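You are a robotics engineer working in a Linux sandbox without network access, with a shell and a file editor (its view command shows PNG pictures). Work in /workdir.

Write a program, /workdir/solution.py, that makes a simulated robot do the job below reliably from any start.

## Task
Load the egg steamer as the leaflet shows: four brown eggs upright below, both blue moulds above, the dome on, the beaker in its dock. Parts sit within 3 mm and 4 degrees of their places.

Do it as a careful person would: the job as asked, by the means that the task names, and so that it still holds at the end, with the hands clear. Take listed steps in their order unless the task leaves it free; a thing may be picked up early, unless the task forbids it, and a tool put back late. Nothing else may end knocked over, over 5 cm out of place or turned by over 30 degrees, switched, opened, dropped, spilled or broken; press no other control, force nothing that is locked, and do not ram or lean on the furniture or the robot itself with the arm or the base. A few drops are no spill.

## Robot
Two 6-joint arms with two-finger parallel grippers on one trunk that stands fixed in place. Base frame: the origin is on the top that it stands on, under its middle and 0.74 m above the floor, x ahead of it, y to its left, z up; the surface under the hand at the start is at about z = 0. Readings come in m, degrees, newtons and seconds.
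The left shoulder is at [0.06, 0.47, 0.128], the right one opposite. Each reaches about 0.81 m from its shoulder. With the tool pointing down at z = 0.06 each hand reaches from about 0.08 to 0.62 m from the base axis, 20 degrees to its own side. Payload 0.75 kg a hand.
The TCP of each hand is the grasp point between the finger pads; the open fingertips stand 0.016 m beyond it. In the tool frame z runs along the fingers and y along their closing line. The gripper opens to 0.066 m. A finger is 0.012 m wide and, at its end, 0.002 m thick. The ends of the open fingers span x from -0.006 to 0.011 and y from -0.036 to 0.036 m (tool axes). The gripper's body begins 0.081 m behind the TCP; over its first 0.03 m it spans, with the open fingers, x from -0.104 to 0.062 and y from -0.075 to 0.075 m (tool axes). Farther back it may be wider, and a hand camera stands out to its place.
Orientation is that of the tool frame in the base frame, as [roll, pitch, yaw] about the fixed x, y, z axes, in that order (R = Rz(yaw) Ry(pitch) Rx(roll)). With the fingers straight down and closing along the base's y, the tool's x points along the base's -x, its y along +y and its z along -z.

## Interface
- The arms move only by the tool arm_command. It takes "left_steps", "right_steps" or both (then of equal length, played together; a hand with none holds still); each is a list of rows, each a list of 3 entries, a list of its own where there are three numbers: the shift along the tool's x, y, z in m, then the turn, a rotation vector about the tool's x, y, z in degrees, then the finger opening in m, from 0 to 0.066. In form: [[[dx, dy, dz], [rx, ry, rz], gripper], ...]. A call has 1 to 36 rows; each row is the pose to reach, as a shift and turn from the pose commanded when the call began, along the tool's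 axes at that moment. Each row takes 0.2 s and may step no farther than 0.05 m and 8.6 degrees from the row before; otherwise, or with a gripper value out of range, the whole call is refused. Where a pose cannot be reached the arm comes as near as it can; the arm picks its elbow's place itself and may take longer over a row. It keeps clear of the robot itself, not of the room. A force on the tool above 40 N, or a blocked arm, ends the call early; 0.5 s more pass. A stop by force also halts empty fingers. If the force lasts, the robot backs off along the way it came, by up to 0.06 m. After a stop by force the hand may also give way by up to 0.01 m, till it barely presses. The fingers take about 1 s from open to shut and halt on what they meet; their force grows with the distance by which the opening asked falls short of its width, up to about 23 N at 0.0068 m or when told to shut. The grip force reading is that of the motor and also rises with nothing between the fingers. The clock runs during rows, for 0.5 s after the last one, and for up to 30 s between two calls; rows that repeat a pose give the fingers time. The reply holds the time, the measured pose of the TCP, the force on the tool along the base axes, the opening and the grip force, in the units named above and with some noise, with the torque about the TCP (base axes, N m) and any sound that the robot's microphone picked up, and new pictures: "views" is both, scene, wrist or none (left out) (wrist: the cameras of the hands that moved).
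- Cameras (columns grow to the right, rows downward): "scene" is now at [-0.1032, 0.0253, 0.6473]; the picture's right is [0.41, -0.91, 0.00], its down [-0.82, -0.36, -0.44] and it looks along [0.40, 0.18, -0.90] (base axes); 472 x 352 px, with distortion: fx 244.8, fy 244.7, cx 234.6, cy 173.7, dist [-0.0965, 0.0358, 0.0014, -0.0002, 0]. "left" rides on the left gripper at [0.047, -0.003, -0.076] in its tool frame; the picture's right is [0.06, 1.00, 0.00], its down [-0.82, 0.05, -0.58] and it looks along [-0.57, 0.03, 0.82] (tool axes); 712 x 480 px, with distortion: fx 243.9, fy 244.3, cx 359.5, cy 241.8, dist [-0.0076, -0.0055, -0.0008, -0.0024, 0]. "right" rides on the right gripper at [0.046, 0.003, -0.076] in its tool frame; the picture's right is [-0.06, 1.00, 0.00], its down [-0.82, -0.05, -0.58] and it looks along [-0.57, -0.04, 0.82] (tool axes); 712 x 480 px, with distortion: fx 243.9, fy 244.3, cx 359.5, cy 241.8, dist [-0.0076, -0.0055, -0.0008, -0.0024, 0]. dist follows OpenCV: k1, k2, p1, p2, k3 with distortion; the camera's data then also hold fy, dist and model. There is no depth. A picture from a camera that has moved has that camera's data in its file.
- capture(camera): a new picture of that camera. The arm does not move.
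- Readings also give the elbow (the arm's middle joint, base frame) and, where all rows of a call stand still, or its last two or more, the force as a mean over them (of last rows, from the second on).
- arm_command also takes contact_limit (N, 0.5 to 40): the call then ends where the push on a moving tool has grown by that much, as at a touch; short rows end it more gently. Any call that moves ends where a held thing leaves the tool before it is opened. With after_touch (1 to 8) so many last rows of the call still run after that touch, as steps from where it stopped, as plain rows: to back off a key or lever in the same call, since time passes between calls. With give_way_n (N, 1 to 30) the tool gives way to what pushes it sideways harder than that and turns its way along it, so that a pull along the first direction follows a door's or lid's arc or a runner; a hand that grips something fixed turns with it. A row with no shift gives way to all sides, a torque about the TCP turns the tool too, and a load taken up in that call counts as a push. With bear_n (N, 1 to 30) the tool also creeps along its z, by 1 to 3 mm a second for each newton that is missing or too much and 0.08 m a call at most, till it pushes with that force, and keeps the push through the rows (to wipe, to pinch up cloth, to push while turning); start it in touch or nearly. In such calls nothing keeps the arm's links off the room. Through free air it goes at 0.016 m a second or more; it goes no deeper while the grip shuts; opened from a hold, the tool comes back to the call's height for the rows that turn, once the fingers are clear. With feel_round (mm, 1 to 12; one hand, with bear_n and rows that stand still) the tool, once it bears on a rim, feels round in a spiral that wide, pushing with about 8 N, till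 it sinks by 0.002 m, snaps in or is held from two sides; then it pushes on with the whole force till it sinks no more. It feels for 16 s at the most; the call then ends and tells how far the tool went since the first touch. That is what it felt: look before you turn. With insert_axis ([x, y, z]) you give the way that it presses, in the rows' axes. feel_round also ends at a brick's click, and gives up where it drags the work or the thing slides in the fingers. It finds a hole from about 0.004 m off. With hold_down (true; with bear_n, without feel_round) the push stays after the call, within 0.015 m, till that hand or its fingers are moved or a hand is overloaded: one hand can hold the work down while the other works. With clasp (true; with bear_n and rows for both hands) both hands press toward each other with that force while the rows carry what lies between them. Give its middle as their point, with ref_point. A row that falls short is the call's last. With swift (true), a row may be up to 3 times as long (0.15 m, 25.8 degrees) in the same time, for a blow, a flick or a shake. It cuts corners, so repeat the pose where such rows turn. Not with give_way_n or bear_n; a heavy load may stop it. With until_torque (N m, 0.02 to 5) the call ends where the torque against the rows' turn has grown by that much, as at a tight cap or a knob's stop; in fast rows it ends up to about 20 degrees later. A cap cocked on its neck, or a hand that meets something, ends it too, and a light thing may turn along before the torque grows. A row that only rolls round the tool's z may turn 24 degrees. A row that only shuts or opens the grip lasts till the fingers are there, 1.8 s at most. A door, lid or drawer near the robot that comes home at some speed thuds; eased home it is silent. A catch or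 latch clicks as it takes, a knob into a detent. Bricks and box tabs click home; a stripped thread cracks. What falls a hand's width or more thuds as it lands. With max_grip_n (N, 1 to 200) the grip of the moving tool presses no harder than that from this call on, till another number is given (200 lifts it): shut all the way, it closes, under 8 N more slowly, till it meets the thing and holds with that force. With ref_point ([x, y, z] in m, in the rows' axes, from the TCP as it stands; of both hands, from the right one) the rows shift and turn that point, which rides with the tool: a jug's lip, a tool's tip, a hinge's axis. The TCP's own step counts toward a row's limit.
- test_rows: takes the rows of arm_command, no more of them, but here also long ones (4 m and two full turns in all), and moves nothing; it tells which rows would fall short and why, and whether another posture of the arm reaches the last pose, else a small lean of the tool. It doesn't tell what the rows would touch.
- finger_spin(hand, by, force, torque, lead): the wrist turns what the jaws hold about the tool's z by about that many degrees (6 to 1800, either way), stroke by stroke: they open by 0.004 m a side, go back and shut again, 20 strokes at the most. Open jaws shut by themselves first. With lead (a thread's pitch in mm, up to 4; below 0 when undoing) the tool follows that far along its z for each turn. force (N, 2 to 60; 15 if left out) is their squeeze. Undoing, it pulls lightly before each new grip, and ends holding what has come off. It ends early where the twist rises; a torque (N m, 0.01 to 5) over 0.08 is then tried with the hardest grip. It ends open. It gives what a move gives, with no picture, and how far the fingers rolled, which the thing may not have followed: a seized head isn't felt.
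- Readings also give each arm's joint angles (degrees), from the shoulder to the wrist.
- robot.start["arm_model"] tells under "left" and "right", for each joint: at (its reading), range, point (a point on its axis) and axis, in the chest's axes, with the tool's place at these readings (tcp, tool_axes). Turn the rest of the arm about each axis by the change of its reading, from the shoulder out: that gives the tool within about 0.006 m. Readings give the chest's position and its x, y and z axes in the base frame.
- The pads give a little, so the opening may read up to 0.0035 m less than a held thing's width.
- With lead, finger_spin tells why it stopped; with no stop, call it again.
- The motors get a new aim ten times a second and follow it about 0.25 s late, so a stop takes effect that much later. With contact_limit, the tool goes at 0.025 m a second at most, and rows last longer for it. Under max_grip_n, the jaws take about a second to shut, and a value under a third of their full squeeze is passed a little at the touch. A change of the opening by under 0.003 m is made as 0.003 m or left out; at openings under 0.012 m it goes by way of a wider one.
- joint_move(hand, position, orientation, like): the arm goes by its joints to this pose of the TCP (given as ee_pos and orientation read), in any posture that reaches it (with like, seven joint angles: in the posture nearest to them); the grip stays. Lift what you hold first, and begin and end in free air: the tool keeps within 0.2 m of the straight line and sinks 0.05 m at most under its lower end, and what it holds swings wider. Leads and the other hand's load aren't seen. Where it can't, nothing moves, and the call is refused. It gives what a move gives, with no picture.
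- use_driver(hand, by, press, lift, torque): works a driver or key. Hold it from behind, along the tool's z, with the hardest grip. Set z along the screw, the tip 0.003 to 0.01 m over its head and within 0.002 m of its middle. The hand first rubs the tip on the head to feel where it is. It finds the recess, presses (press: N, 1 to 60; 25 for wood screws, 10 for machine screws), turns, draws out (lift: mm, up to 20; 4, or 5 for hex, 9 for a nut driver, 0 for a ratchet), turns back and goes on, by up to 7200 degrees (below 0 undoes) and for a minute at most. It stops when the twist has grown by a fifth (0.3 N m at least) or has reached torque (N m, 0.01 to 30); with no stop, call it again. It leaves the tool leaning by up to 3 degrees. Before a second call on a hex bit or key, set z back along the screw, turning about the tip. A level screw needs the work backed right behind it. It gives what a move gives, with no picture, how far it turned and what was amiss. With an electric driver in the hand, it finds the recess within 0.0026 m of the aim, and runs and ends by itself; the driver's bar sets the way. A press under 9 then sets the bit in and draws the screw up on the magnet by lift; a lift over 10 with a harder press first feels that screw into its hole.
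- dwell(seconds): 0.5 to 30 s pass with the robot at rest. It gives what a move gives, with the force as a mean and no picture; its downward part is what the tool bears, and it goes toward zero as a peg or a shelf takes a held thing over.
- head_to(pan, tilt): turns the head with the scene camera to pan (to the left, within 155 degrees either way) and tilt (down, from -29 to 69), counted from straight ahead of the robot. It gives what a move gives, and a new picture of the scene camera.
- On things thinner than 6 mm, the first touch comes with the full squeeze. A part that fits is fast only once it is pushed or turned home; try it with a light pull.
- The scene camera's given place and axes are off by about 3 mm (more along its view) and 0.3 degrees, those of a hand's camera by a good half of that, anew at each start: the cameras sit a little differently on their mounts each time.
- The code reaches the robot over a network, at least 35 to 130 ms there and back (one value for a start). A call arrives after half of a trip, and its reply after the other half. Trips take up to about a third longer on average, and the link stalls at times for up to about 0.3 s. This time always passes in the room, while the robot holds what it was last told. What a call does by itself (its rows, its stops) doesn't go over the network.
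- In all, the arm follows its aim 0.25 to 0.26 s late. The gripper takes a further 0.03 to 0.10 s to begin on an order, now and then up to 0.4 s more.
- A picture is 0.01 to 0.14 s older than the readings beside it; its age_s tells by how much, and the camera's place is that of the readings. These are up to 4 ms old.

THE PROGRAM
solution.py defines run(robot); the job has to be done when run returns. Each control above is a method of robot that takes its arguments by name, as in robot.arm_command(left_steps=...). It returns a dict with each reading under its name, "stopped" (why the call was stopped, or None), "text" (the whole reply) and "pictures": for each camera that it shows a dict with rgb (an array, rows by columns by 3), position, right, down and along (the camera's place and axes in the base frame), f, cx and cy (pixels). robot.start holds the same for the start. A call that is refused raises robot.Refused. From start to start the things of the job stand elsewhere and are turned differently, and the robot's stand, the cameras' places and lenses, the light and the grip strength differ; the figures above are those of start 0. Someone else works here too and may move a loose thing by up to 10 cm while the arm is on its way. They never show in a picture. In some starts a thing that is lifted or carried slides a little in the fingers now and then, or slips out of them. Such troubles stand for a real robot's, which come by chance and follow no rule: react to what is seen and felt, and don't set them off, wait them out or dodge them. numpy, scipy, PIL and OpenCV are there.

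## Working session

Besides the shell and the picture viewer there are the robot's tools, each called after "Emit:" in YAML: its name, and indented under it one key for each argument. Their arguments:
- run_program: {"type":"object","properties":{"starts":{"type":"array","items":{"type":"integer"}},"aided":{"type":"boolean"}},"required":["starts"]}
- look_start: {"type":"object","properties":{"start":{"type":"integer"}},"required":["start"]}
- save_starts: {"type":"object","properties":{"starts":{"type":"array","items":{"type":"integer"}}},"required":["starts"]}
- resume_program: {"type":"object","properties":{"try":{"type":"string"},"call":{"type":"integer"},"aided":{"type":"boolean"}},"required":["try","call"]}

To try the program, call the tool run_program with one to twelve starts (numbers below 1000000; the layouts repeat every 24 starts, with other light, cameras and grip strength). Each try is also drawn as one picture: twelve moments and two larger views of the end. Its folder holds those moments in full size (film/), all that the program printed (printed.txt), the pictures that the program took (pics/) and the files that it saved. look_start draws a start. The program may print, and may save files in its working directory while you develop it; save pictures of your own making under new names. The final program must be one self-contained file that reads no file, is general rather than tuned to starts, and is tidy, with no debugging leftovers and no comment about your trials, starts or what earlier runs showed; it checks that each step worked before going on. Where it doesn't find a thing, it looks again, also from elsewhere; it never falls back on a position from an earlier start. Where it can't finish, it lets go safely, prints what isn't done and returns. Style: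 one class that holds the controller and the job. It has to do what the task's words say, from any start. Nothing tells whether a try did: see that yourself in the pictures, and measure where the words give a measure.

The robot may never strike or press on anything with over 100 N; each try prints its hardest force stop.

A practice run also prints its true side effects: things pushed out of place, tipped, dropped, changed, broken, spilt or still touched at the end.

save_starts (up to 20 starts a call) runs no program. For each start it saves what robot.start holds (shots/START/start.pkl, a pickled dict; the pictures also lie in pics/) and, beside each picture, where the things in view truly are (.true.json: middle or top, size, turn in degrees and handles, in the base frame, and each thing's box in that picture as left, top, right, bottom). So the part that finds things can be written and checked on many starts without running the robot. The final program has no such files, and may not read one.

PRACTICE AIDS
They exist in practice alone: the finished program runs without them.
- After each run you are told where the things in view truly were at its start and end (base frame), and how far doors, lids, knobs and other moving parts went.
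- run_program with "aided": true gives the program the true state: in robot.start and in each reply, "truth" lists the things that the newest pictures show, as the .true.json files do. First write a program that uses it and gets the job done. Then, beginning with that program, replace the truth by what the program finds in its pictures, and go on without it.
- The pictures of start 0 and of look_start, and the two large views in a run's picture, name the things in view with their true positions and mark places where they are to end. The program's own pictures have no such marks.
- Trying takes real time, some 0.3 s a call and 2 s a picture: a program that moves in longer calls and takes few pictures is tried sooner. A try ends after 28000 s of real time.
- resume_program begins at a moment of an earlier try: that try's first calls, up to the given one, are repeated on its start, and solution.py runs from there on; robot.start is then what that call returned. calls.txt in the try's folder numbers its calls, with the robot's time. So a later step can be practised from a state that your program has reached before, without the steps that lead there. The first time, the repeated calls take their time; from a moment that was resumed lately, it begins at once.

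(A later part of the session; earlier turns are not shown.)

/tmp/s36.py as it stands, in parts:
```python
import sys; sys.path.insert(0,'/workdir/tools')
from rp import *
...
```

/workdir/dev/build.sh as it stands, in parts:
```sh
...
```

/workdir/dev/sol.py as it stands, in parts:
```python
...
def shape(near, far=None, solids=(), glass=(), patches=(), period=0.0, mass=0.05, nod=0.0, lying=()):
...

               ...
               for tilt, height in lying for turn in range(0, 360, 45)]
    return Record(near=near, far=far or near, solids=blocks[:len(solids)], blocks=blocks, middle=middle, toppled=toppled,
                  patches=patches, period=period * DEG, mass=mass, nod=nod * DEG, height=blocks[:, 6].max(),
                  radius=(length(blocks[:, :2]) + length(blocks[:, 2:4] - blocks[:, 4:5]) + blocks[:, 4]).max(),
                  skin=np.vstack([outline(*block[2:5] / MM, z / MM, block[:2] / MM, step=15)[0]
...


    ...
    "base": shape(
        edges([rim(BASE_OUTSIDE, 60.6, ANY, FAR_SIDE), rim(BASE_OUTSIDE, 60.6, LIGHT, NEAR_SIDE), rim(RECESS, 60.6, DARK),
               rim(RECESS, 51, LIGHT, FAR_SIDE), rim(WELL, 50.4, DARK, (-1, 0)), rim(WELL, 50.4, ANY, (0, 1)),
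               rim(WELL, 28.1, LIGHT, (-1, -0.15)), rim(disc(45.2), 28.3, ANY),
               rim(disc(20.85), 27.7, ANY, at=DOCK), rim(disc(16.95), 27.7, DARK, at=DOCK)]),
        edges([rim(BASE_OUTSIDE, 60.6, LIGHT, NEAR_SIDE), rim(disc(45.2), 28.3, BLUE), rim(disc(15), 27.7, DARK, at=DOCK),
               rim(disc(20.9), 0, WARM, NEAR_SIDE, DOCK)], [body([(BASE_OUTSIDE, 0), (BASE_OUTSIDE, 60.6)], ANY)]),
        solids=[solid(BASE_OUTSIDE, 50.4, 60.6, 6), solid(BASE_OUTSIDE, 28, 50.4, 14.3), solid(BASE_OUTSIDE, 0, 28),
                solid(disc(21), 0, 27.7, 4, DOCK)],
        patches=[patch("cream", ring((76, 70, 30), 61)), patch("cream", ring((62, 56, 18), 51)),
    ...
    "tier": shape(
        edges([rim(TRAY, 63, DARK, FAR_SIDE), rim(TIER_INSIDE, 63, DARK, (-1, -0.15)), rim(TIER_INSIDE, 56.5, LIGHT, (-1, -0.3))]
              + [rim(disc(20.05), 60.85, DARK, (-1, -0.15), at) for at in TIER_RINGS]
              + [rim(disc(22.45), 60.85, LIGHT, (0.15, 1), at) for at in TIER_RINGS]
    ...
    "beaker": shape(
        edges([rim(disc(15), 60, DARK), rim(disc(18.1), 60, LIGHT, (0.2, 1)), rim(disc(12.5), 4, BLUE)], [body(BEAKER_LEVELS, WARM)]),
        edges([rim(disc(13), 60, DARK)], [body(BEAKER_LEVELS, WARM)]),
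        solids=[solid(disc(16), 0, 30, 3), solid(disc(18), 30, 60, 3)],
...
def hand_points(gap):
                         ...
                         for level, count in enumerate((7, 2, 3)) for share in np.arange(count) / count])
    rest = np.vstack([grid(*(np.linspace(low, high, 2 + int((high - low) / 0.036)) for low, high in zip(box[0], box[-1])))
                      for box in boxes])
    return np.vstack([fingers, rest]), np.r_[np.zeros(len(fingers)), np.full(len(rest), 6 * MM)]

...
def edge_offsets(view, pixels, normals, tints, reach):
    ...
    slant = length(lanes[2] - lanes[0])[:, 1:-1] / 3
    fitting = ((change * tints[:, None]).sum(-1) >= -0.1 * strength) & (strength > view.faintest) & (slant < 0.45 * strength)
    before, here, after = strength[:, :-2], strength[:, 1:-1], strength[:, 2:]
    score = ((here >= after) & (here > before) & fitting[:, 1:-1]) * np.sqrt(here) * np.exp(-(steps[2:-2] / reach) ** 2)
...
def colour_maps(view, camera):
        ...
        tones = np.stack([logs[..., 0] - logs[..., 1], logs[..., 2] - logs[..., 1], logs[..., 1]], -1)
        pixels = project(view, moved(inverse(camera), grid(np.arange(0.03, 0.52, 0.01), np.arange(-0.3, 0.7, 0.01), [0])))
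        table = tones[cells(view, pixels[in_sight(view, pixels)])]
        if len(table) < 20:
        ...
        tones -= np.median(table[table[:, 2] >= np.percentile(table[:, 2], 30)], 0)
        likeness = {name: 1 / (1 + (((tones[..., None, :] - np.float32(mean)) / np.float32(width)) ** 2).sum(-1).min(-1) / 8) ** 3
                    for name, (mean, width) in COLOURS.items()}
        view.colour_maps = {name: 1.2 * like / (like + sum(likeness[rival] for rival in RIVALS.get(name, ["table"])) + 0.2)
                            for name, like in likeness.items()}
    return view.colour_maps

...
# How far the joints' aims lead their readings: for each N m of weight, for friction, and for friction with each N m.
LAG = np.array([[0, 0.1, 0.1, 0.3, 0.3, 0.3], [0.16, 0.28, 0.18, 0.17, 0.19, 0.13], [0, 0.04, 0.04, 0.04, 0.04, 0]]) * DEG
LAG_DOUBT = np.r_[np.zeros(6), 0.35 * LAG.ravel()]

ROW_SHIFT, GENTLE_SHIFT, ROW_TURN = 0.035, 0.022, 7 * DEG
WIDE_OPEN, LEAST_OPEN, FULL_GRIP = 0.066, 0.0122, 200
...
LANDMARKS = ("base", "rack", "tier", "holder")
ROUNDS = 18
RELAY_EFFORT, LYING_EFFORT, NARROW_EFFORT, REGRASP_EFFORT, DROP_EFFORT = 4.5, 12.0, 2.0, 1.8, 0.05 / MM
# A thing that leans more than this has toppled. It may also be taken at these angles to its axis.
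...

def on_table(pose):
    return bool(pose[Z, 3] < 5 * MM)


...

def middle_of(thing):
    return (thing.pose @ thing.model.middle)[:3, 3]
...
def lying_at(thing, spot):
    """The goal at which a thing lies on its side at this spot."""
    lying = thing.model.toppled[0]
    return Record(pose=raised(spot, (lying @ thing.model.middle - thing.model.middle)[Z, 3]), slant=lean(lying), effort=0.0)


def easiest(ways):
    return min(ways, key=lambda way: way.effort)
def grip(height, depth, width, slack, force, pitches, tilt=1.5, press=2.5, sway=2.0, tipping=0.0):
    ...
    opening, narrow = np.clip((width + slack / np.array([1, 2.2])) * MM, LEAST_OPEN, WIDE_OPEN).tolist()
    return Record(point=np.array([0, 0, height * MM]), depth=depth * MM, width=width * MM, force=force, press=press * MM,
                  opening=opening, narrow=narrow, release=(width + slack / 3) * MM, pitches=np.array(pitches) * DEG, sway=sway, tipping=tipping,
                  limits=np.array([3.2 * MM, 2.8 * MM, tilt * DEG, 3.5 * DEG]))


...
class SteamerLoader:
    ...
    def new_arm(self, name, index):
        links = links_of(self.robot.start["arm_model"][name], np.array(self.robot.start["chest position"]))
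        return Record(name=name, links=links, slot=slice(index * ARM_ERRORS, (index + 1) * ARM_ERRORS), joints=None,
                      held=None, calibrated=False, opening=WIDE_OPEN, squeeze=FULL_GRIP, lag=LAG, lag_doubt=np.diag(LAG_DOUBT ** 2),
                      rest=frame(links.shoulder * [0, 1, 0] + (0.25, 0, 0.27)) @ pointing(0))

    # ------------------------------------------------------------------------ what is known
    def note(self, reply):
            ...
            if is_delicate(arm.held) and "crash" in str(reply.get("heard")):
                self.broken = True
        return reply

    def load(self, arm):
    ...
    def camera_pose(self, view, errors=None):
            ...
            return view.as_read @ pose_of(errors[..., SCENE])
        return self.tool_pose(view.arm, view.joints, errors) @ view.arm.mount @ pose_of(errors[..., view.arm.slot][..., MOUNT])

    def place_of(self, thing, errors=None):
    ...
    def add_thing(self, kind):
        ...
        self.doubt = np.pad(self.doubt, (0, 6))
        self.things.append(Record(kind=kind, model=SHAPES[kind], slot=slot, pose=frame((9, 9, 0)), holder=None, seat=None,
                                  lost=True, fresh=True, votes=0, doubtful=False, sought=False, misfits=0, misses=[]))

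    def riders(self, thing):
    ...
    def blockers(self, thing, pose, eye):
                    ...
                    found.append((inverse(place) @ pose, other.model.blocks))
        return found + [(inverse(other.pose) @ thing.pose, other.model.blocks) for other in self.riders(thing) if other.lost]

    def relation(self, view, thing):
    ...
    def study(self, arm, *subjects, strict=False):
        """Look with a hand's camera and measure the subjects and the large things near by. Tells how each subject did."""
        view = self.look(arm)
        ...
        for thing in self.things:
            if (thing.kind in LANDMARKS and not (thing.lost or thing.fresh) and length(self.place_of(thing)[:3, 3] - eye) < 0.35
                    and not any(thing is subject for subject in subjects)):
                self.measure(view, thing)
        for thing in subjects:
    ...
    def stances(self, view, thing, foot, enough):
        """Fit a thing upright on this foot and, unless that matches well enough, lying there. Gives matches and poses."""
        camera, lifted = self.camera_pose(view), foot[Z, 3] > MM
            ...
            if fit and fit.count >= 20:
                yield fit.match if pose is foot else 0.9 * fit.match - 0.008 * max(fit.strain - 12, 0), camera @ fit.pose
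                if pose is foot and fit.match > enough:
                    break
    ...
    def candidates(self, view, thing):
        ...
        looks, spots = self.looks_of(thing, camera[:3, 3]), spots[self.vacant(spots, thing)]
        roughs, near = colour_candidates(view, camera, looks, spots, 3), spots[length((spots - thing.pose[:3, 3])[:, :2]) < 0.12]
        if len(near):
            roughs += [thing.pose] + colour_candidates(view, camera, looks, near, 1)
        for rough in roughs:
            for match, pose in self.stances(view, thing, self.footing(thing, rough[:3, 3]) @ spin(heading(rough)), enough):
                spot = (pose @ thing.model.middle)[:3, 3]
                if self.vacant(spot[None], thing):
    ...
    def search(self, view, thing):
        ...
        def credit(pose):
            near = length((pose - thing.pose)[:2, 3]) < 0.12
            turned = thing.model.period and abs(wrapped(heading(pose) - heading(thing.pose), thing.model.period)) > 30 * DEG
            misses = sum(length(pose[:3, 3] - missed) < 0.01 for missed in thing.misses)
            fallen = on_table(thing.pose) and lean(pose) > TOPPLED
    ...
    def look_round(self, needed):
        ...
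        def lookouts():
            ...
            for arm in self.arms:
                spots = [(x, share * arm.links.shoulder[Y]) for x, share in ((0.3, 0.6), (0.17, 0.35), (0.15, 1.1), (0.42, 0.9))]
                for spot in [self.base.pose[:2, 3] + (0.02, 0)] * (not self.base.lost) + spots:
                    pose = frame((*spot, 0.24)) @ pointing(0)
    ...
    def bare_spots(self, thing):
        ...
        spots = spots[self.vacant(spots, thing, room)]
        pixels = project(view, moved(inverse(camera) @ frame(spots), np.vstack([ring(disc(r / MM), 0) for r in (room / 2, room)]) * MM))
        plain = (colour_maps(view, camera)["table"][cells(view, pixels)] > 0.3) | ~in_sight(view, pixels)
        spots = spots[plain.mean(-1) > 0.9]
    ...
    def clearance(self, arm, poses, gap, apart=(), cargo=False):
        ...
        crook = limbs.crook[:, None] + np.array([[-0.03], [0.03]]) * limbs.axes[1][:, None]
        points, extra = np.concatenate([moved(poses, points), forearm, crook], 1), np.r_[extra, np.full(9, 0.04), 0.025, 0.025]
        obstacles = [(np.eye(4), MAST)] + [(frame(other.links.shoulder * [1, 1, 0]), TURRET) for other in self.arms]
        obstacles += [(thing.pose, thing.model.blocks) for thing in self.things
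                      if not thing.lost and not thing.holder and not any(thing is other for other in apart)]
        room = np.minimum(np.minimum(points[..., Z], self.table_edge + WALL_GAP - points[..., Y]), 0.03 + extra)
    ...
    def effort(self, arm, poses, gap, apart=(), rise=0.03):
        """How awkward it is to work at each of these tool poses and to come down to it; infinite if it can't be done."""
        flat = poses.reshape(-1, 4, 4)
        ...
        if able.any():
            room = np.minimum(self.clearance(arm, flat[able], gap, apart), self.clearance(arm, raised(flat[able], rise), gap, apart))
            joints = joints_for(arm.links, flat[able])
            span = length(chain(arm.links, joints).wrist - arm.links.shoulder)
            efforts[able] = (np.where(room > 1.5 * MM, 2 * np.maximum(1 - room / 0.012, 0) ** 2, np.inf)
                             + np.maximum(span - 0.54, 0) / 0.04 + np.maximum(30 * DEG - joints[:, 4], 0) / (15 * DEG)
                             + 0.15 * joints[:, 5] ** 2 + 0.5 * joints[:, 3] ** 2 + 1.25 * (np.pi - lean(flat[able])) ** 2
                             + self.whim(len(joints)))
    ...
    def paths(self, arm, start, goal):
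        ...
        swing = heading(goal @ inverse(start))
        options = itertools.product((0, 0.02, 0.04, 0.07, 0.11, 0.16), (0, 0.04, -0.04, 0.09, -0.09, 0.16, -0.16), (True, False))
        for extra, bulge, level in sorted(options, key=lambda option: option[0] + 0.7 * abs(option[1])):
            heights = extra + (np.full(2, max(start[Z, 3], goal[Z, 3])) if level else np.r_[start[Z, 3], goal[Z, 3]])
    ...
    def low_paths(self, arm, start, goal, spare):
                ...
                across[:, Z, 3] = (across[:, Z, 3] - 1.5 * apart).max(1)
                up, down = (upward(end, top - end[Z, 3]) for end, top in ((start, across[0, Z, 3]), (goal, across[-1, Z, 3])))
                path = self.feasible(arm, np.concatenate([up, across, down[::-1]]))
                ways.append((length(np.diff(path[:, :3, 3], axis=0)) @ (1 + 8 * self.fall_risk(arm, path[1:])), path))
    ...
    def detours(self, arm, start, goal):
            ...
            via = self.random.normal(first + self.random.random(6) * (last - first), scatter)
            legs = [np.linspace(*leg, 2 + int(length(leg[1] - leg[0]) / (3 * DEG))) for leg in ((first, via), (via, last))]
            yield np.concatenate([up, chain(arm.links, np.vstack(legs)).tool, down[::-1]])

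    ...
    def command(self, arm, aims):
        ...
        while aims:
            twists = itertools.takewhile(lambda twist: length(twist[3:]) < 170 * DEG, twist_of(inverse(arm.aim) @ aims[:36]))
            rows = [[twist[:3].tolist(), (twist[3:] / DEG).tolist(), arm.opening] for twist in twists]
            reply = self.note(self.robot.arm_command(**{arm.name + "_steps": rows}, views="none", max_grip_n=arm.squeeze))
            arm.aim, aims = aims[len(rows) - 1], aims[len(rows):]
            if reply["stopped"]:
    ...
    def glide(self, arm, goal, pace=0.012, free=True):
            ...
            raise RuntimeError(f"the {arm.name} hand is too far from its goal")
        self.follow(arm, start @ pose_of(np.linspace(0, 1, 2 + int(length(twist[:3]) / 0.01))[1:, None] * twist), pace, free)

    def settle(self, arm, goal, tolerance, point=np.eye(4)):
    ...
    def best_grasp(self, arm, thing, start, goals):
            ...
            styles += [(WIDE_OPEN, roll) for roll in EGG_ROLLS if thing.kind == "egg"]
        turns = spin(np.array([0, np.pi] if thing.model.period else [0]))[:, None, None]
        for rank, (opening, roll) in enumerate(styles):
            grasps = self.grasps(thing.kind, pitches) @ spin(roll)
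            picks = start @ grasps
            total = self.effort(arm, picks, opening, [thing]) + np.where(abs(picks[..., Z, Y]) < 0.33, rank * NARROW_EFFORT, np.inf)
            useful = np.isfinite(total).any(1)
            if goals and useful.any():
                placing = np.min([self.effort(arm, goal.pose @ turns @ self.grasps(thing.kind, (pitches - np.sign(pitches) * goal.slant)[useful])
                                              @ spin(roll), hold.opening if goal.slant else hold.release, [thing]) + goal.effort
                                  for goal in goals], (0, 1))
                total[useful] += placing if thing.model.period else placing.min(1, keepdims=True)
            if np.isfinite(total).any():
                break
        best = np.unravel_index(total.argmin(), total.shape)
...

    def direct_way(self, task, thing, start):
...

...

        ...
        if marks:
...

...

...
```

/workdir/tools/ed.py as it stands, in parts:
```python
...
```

```bash
cd /workdir; cat > /tmp/tidy1.py <<'E'
import sys; sys.path.insert(0,'/workdir/tools')
from ed import *
sub(2,'''    return Record(near=near, far=far or near, solids=blocks[:len(solids)], blocks=blocks, middle=middle, toppled=toppled,
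                  patches=patches, period=period * DEG, mass=mass, nod=nod * DEG, height=blocks[:, 6].max(),
                  radius=''','''    return Record(near=near, far=far or near, solids=blocks[:len(solids)], blocks=blocks, patches=patches,
                  middle=middle, toppled=toppled, period=period * DEG, mass=mass, nod=nod * DEG,
                  height=blocks[:, 6].max(),
                  radius=''')
sub(2,'''        edges([rim(BASE_OUTSIDE, 60.6, ANY, FAR_SIDE), rim(BASE_OUTSIDE, 60.6, LIGHT, NEAR_SIDE), rim(RECESS, 60.6, DARK),
               rim(RECESS, 51, LIGHT, FAR_SIDE), rim(WELL, 50.4, DARK, (-1, 0)), rim(WELL, 50.4, ANY, (0, 1)),
''','''        edges([rim(BASE_OUTSIDE, 60.6, ANY, FAR_SIDE), rim(BASE_OUTSIDE, 60.6, LIGHT, NEAR_SIDE),
               rim(RECESS, 60.6, DARK), rim(RECESS, 51, LIGHT, FAR_SIDE),
               rim(WELL, 50.4, DARK, (-1, 0)), rim(WELL, 50.4, ANY, (0, 1)),
''')
sub(2,'''        edges([rim(BASE_OUTSIDE, 60.6, LIGHT, NEAR_SIDE), rim(disc(45.2), 28.3, BLUE), rim(disc(15), 27.7, DARK, at=DOCK),
               rim(disc(20.9), 0, WARM, NEAR_SIDE, DOCK)], [body([(BASE_OUTSIDE, 0), (BASE_OUTSIDE, 60.6)], ANY)]),
''','''        edges([rim(BASE_OUTSIDE, 60.6, LIGHT, NEAR_SIDE), rim(disc(45.2), 28.3, BLUE),
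               rim(disc(15), 27.7, DARK, at=DOCK), rim(disc(20.9), 0, WARM, NEAR_SIDE, DOCK)],
              [body([(BASE_OUTSIDE, 0), (BASE_OUTSIDE, 60.6)], ANY)]),
''')
sub(2,'''rim(TIER_INSIDE, 63, DARK, (-1, -0.15)), rim(TIER_INSIDE, 56.5''','''rim(TIER_INSIDE, 63, DARK, (-1, -0.15)),
               rim(TIER_INSIDE, 56.5''')
sub(2,'''rim(disc(12.5), 4, BLUE)], [body''','''rim(disc(12.5), 4, BLUE)],
              [body''')
sub(2,'''    rest = np.vstack([grid(*(np.linspace(low, high, 2 + int((high - low) / 0.036)) for low, high in zip(box[0], box[-1])))
                      for box in boxes])
''','''    rest = np.vstack([grid(*(np.linspace(low, high, 2 + int((high - low) / 0.036)) for low, high in box[[0, -1]].T))
                      for box in boxes])
''')
sub(3,'''    fitting = ((change * tints[:, None]).sum(-1) >= -0.1 * strength) & (strength > view.faintest) & (slant < 0.45 * strength)
''','''    right_tint = (change * tints[:, None]).sum(-1) >= -0.1 * strength
    fitting = right_tint & (strength > view.faintest) & (slant < 0.45 * strength)
''')
sub(3,'''        pixels = project(view, moved(inverse(camera), grid(np.arange(0.03, 0.52, 0.01), np.arange(-0.3, 0.7, 0.01), [0])))
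''','''        top = grid(np.arange(0.03, 0.52, 0.01), np.arange(-0.3, 0.7, 0.01), [0])
        pixels = project(view, moved(inverse(camera), top))
''')
sub(3,'''        likeness = {name: 1 / (1 + (((tones[..., None, :] - np.float32(mean)) / np.float32(width)) ** 2).sum(-1).min(-1) / 8) ** 3
                    for name, (mean, width) in COLOURS.items()}
        view.colour_maps = {name: 1.2 * like / (like + sum(likeness[rival] for rival in RIVALS.get(name, ["table"])) + 0.2)
                            for name, like in likeness.items()}
''','''        likeness = {}
        for name, (mean, width) in COLOURS.items():
            misses = (tones[..., None, :] - np.float32(mean)) / np.float32(width)
            likeness[name] = 1 / (1 + (misses ** 2).sum(-1).min(-1) / 8) ** 3
        rivalry = {name: sum(likeness[rival] for rival in RIVALS.get(name, ["table"])) for name in likeness}
        view.colour_maps = {name: 1.2 * like / (like + rivalry[name] + 0.2) for name, like in likeness.items()}
''')
sub(4,'''LAG = np.array([[0, 0.1, 0.1, 0.3, 0.3, 0.3], [0.16, 0.28, 0.18, 0.17, 0.19, 0.13], [0, 0.04, 0.04, 0.04, 0.04, 0]]) * DEG
''','''LAG = np.array([[0, 0.1, 0.1, 0.3, 0.3, 0.3],
                [0.16, 0.28, 0.18, 0.17, 0.19, 0.13],
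                [0, 0.04, 0.04, 0.04, 0.04, 0]]) * DEG
''')
sub(4,'''    lying = thing.model.toppled[0]
    return Record(pose=raised(spot, (lying @ thing.model.middle - thing.model.middle)[Z, 3]), slant=lean(lying), effort=0.0)
''','''    lying, middle = thing.model.toppled[0], thing.model.middle
    return Record(pose=raised(spot, (lying @ middle - middle)[Z, 3]), slant=lean(lying), effort=0.0)
''')
sub(4,'''    return Record(point=np.array([0, 0, height * MM]), depth=depth * MM, width=width * MM, force=force, press=press * MM,
                  opening=opening, narrow=narrow, release=(width + slack / 3) * MM, pitches=np.array(pitches) * DEG, sway=sway, tipping=tipping,
                  limits=''','''    return Record(point=np.array([0, 0, height * MM]), depth=depth * MM, width=width * MM, force=force,
                  opening=opening, narrow=narrow, release=(width + slack / 3) * MM, pitches=np.array(pitches) * DEG,
                  press=press * MM, sway=sway, tipping=tipping,
                  limits=''')
sub(4,'''        return Record(name=name, links=links, slot=slice(index * ARM_ERRORS, (index + 1) * ARM_ERRORS), joints=None,
                      held=None, calibrated=False, opening=WIDE_OPEN, squeeze=FULL_GRIP, lag=LAG, lag_doubt=np.diag(LAG_DOUBT ** 2),
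''','''        return Record(name=name, links=links, slot=slice(index * ARM_ERRORS, (index + 1) * ARM_ERRORS), joints=None,
                      held=None, calibrated=False, opening=WIDE_OPEN, squeeze=FULL_GRIP,
                      lag=LAG, lag_doubt=np.diag(LAG_DOUBT ** 2),
''')
sub(4,'''        return self.tool_pose(view.arm, view.joints, errors) @ view.arm.mount @ pose_of(errors[..., view.arm.slot][..., MOUNT])
''','''        mount = view.arm.mount @ pose_of(errors[..., view.arm.slot][..., MOUNT])
        return self.tool_pose(view.arm, view.joints, errors) @ mount
''')
sub(4,'''        self.things.append(Record(kind=kind, model=SHAPES[kind], slot=slot, pose=frame((9, 9, 0)), holder=None, seat=None,
                                  lost=True, fresh=True, votes=0, doubtful=False, sought=False, misfits=0, misses=[]))
''','''        self.things.append(Record(kind=kind, model=SHAPES[kind], slot=slot, pose=NOWHERE, holder=None, seat=None,
                                  lost=True, fresh=True, votes=0, doubtful=False, sought=False, misfits=0, misses=[]))
''')
sub(4,'''ROUNDS = 18
''','''NOWHERE = frame((9, 9, 0))
ROUNDS = 18
''')
sub(4,'''        return found + [(inverse(other.pose) @ thing.pose, other.model.blocks) for other in self.riders(thing) if other.lost]
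''','''        return found + [(inverse(rider.pose) @ thing.pose, rider.model.blocks)
                        for rider in self.riders(thing) if rider.lost]
''')
sub(4,'''"""Look with a hand's camera and measure the subjects and the large things near by. Tells how each subject did."""''',
 '''"""Look with a hand's camera and measure the large things near by, then the subjects. Tells how these did."""''')
sub(4,'''            if (thing.kind in LANDMARKS and not (thing.lost or thing.fresh) and length(self.place_of(thing)[:3, 3] - eye) < 0.35
                    and not any(thing is subject for subject in subjects)):
''','''            if (thing.kind in LANDMARKS and not (thing.lost or thing.fresh or among(thing, subjects))
                    and length(self.place_of(thing)[:3, 3] - eye) < 0.35):
''')
sub(4,'''not any(thing is other for other in apart)]''','''not among(thing, apart)]''')
sub(4,'''def middle_of(thing):''','''def among(thing, things):
    return any(thing is other for other in things)


def middle_of(thing):''')
sub(4,'''"""Fit a thing upright on this foot and, unless that matches well enough, lying there. Gives matches and poses."""''',
 '''"""Matches and poses of a thing upright on this foot and, unless that matches well enough, lying there."""''')
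sub(4,'''                yield fit.match if pose is foot else 0.9 * fit.match - 0.008 * max(fit.strain - 12, 0), camera @ fit.pose
''','''                match = fit.match if pose is foot else 0.9 * fit.match - 0.008 * max(fit.strain - 12, 0)
                yield match, camera @ fit.pose
''')
sub(4,'''        roughs, near = colour_candidates(view, camera, looks, spots, 3), spots[length((spots - thing.pose[:3, 3])[:, :2]) < 0.12]
''','''        roughs = colour_candidates(view, camera, looks, spots, 3)
        near = spots[length((spots - thing.pose[:3, 3])[:, :2]) < 0.12]
''')
sub(4,'''            for match, pose in self.stances(view, thing, self.footing(thing, rough[:3, 3]) @ spin(heading(rough)), enough):
''','''            foot = self.footing(thing, rough[:3, 3]) @ spin(heading(rough))
            for match, pose in self.stances(view, thing, foot, enough):
''')
sub(4,'''            near = length((pose - thing.pose)[:2, 3]) < 0.12
            turned = thing.model.period and abs(wrapped(heading(pose) - heading(thing.pose), thing.model.period)) > 30 * DEG
''','''            near, period = length((pose - thing.pose)[:2, 3]) < 0.12, thing.model.period
            turned = period and abs(wrapped(heading(pose) - heading(thing.pose), period)) > 30 * DEG
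''')
sub(4,'''                spots = [(x, share * arm.links.shoulder[Y]) for x, share in ((0.3, 0.6), (0.17, 0.35), (0.15, 1.1), (0.42, 0.9))]
''','''                spots = [(x, share * arm.links.shoulder[Y]) for x, share in LOOKOUTS]
''')
sub(4,'''

def on_table(pose):''','''# Where a hand looks from: how far ahead, and how far aside as a share of the way to its shoulder.
LOOKOUTS = (0.3, 0.6), (0.17, 0.35), (0.15, 1.1), (0.42, 0.9)


def on_table(pose):''')
sub(4,'''        pixels = project(view, moved(inverse(camera) @ frame(spots), np.vstack([ring(disc(r / MM), 0) for r in (room / 2, room)]) * MM))
''','''        rings = np.vstack([ring(disc(radius / MM), 0) for radius in (room / 2, room)]) * MM
        pixels = project(view, moved(inverse(camera) @ frame(spots), rings))
''')
sub(4,'''        points, extra = np.concatenate([moved(poses, points), forearm, crook], 1), np.r_[extra, np.full(9, 0.04), 0.025, 0.025]
''','''        points = np.concatenate([moved(poses, points), forearm, crook], 1)
        extra = np.r_[extra, np.full(9, 0.04), 0.025, 0.025]
''')
sub(4,'''"""How awkward it is to work at each of these tool poses and to come down to it; infinite if it can't be done."""''',
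 '''"""How awkward it is to come down to each of these tool poses and work there; infinite if it can't be done."""''')
sub(4,'''            room = np.minimum(self.clearance(arm, flat[able], gap, apart), self.clearance(arm, raised(flat[able], rise), gap, apart))
            joints = joints_for(arm.links, flat[able])
''','''            tools = flat[able]
            room = np.minimum(*(self.clearance(arm, raised(tools, height), gap, apart) for height in (0, rise)))
            joints = joints_for(arm.links, tools)
''')
sub(4,'''lean(flat[able])) ** 2''','''lean(tools)) ** 2''')
sub(4,'''        options = itertools.product((0, 0.02, 0.04, 0.07, 0.11, 0.16), (0, 0.04, -0.04, 0.09, -0.09, 0.16, -0.16), (True, False))
''','''        extras, bulges = (0, 0.02, 0.04, 0.07, 0.11, 0.16), (0, 0.04, -0.04, 0.09, -0.09, 0.16, -0.16)
        options = itertools.product(extras, bulges, (True, False))
''')
sub(4,'''                up, down = (upward(end, top - end[Z, 3]) for end, top in ((start, across[0, Z, 3]), (goal, across[-1, Z, 3])))
''','''                up, down = (upward(end, top - end[Z, 3]) for end, top in zip((start, goal), across[[0, -1], Z, 3]))
''')
sub(4,'''            legs = [np.linspace(*leg, 2 + int(length(leg[1] - leg[0]) / (3 * DEG))) for leg in ((first, via), (via, last))]
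''','''            legs = [np.linspace(here, there, 2 + int(length(there - here) / (3 * DEG)))
                    for here, there in ((first, via), (via, last))]
''')
sub(4,'''            twists = itertools.takewhile(lambda twist: length(twist[3:]) < 170 * DEG, twist_of(inverse(arm.aim) @ aims[:36]))
            rows = [[twist[:3].tolist(), (twist[3:] / DEG).tolist(), arm.opening] for twist in twists]
            reply = self.note(self.robot.arm_command(**{arm.name + "_steps": rows}, views="none", max_grip_n=arm.squeeze))
''','''            twists = twist_of(inverse(arm.aim) @ aims[:36])
            rows = [[twist[:3].tolist(), (twist[3:] / DEG).tolist(), arm.opening]
                    for twist in itertools.takewhile(lambda twist: length(twist[3:]) < 170 * DEG, twists)]
            reply = self.robot.arm_command(**{arm.name + "_steps": rows}, views="none", max_grip_n=arm.squeeze)
            self.note(reply)
''')
sub(4,'''                self.broken = True
        return reply
''','''                self.broken = True
''')
sub(4,'''        self.follow(arm, start @ pose_of(np.linspace(0, 1, 2 + int(length(twist[:3]) / 0.01))[1:, None] * twist), pace, free)
''','''        shares = np.linspace(0, 1, 2 + int(length(twist[:3]) / 0.01))[1:, None]
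        self.follow(arm, start @ pose_of(shares * twist), pace, free)
''')
sub(5,'''            total = self.effort(arm, picks, opening, [thing]) + np.where(abs(picks[..., Z, Y]) < 0.33, rank * NARROW_EFFORT, np.inf)
            useful = np.isfinite(total).any(1)
            if goals and useful.any():
                placing = np.min([self.effort(arm, goal.pose @ turns @ self.grasps(thing.kind, (pitches - np.sign(pitches) * goal.slant)[useful])
                                              @ spin(roll), hold.opening if goal.slant else hold.release, [thing]) + goal.effort
                                  for goal in goals], (0, 1))
                total[useful] += placing if thing.model.period else placing.min(1, keepdims=True)
''','''            level = abs(picks[..., Z, Y]) < 0.33
            total = self.effort(arm, picks, opening, [thing]) + np.where(level, rank * NARROW_EFFORT, np.inf)
            useful = np.isfinite(total).any(1)
            if goals and useful.any():
                total[useful] += np.min([putting(goal, pitches[useful], roll) for goal in goals], 0)
''')
sub(5,'''        turns = spin(np.array([0, np.pi] if thing.model.period else [0]))[:, None, None]
        for rank''','''        turns = spin(np.array([0, np.pi] if thing.model.period else [0]))[:, None, None]

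        def putting(goal, pitches, roll):
            """The effort at a goal for each grasp. A round part can be put down at any yaw."""
            tools = goal.pose @ turns @ self.grasps(thing.kind, pitches - np.sign(pitches) * goal.slant) @ spin(roll)
            efforts = self.effort(arm, tools, release_of(thing, goal), [thing]).min(0) + goal.effort
            return efforts if thing.model.period else efforts.min(1, keepdims=True)

        for rank''')
sub(4,'''def easiest(ways):''','''def release_of(thing, goal):
    """The opening that the fingers need room for at a goal."""
    return GRIPS[thing.kind].opening if goal.slant else GRIPS[thing.kind].release


def easiest(ways):''')
sub(5,'''        thing, hold = arm.held, GRIPS[arm.held.kind]
        turns''','''        thing = arm.held
        turns''')
sub(5,'''hold.opening if goal.slant else hold.release) + goal.effort''','''release_of(thing, goal)) + goal.effort''')
sub(5,'''        return Record(effort=total[best] + (not arm.calibrated), grasp=grasps[best], opening=opening, arm=arm, thing=thing, goals=goals)
''','''        return Record(effort=total[best] + (not arm.calibrated), grasp=grasps[best], opening=opening,
                      arm=arm, thing=thing, goals=goals)
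''')
sub(5,'''        return [way] + [self.best_grasp(arm, thing, thing.pose, [spot]) for spot in self.relay_spots(task, thing, arm)[:3]]
''','''        spots = self.relay_spots(task, thing, arm)[:3]
        return [way] + [self.best_grasp(arm, thing, thing.pose, [spot]) for spot in spots]
''')
sub(5,'''"""Which part to take next, with which hand and how: straight to its seat, or to a spot from which that can be done.''',
 '''"""Which part to take next, with which hand and how: straight to its seat, or first to a better spot.''')
sub(5,'''            blockers = [(inverse(pose @ other.pose if other is arm.held else other.pose) @ thing.pose, other.model.blocks)
                        for other in others]
''','''            places = [pose @ other.pose if other is arm.held else other.pose for other in others]
            blockers = [(inverse(place) @ thing.pose, other.model.blocks) for place, other in zip(places, others)]
''')
sub(5,'''        marks = [thing for thing in self.things if thing.kind in ("base", "holder") and not thing.lost]
        if marks:
            mark = min(marks, key=lambda thing: length(thing.pose[:3, 3] - arm.links.shoulder) - 0.15 * (thing.kind == "base"))
            for yaw, pitch in ((0, 0), (-70, -15), (50, -15)):
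                offset = mark.pose[:3, 3] - arm.links.shoulder
                top = max(other.pose[Z, 3] + other.model.height for other in [mark] + self.riders(mark))
                spot = mark.pose[:3, 3] - unit(offset * [1, 1, 0]) * max(length(offset) - 0.45, 0) + (0, 0, max(top, 0.06) + 0.01)
                self.inspect(arm, mark, frame(spot) @ pointing(np.arctan2(offset[Y], offset[X]) + yaw * DEG, pitch * DEG))
''','''        marks, shoulder = self.of_kind("base") + self.of_kind("holder"), arm.links.shoulder
        if marks:
            mark = min(marks, key=lambda thing: length(thing.pose[:3, 3] - shoulder) - 0.15 * (thing is self.base))
            for yaw, pitch in np.array([(0, 0), (-70, -15), (50, -15)]) * DEG:
                offset = mark.pose[:3, 3] - shoulder
                top = max(other.pose[Z, 3] + other.model.height for other in [mark] + self.riders(mark))
                spot = mark.pose[:3, 3] - unit(offset * [1, 1, 0]) * max(length(offset) - 0.45, 0)
                near = frame(spot) @ pointing(np.arctan2(offset[Y], offset[X]) + yaw, pitch)
                self.inspect(arm, mark, raised(near, max(top, 0.06) + 0.01))
''')
sub(5,'''        thing = arm.held
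        self.doubt[thing.slot, thing.slot] += in_grip(thing, thing.pose, np.r_[0.3, 0.1, 0.3, np.full(3, 0.4 * GRIPS[thing.kind].sway)])
''','''        thing, sway = arm.held, 0.4 * GRIPS[arm.held.kind].sway
        self.doubt[thing.slot, thing.slot] += in_grip(thing, thing.pose, (0.3, 0.1, 0.3, sway, sway, sway))
''')
sub(5,'''        self.assume(thing, pose, about_middle(thing, pose, spread(2, 2, 1.5, 4) + spread(3, 15, 3, 20) * min(lean(pose), 1) ** 2))
''','''        settling = spread(2, 2, 1.5, 4) + spread(3, 15, 3, 20) * min(lean(pose), 1) ** 2
        self.assume(thing, pose, about_middle(thing, pose, settling))
''')
sub(5,'''        twists = [np.r_[shift * way + (0, 0, height), tilt * np.cross((0, 0, 1), way)] for shift, height, tilt in stages]
''','''        across = np.cross((0, 0, 1), way)
        twists = [np.r_[shift * way + (0, 0, height), tilt * across] for shift, height, tilt in stages]
''')
sub(5,'''"""Stand the held thing on the table at the first of the spots that will do, or else lay it there on its side."""''',
 '''"""Stand the held thing at the first of the spots that will do, or else lay it there on its side."""''')
sub(5,'''        A picture hardly shows an egg's lean, so one that didn't stand is first stood on the table, where it rights itself.''',
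'''        A picture hardly shows an egg's lean, so one that didn't stand is first stood on the table to right itself.''')
sub(5,'''        relays = [goal.pose for goal in self.relay_spots(task, thing, arm)] if unsure or np.isinf(placing.effort) else []
        if thing.doubtful or np.isinf(placing.effort) or any(self.best_placing(arm, goal_at(spot)).effort < RELAY_EFFORT for spot in relays):
''','''        barred = np.isinf(placing.effort)
        relays = [goal.pose for goal in self.relay_spots(task, thing, arm)] if unsure or barred else []
        efforts = (self.best_placing(arm, goal_at(spot)).effort for spot in relays)
        if thing.doubtful or barred or any(effort < RELAY_EFFORT for effort in efforts):
''')
sub(5,'''                arm = min(self.arms, key=lambda arm: length(near[:3, 3] - arm.links.shoulder) + 0.1 * (not arm.calibrated))
''','''                arm = min(self.arms, key=lambda arm: length(near[:3, 3] - arm.links.shoulder) - 0.1 * arm.calibrated)
''')
E
python /tmp/tidy1.py; dev/build.sh; awk 'length($0)>120{print NR":"length($0)": "$0}' dev/sol.py; python /tmp/s36.py | tail -1; grep -n "NOWHERE\|\.pose\[.*\] *[-+]\?= " dev/sol.py
```

```text
38.8744703231423 0.066 left 161.25325468373663 -104.3989062216065 0 [0.] 2.8687572479248047
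769:NOWHERE = frame((9, 9, 0))
960:        self.things.append(Record(kind=kind, model=SHAPES[kind], slot=slot, pose=NOWHERE, holder=None, seat=None,
```

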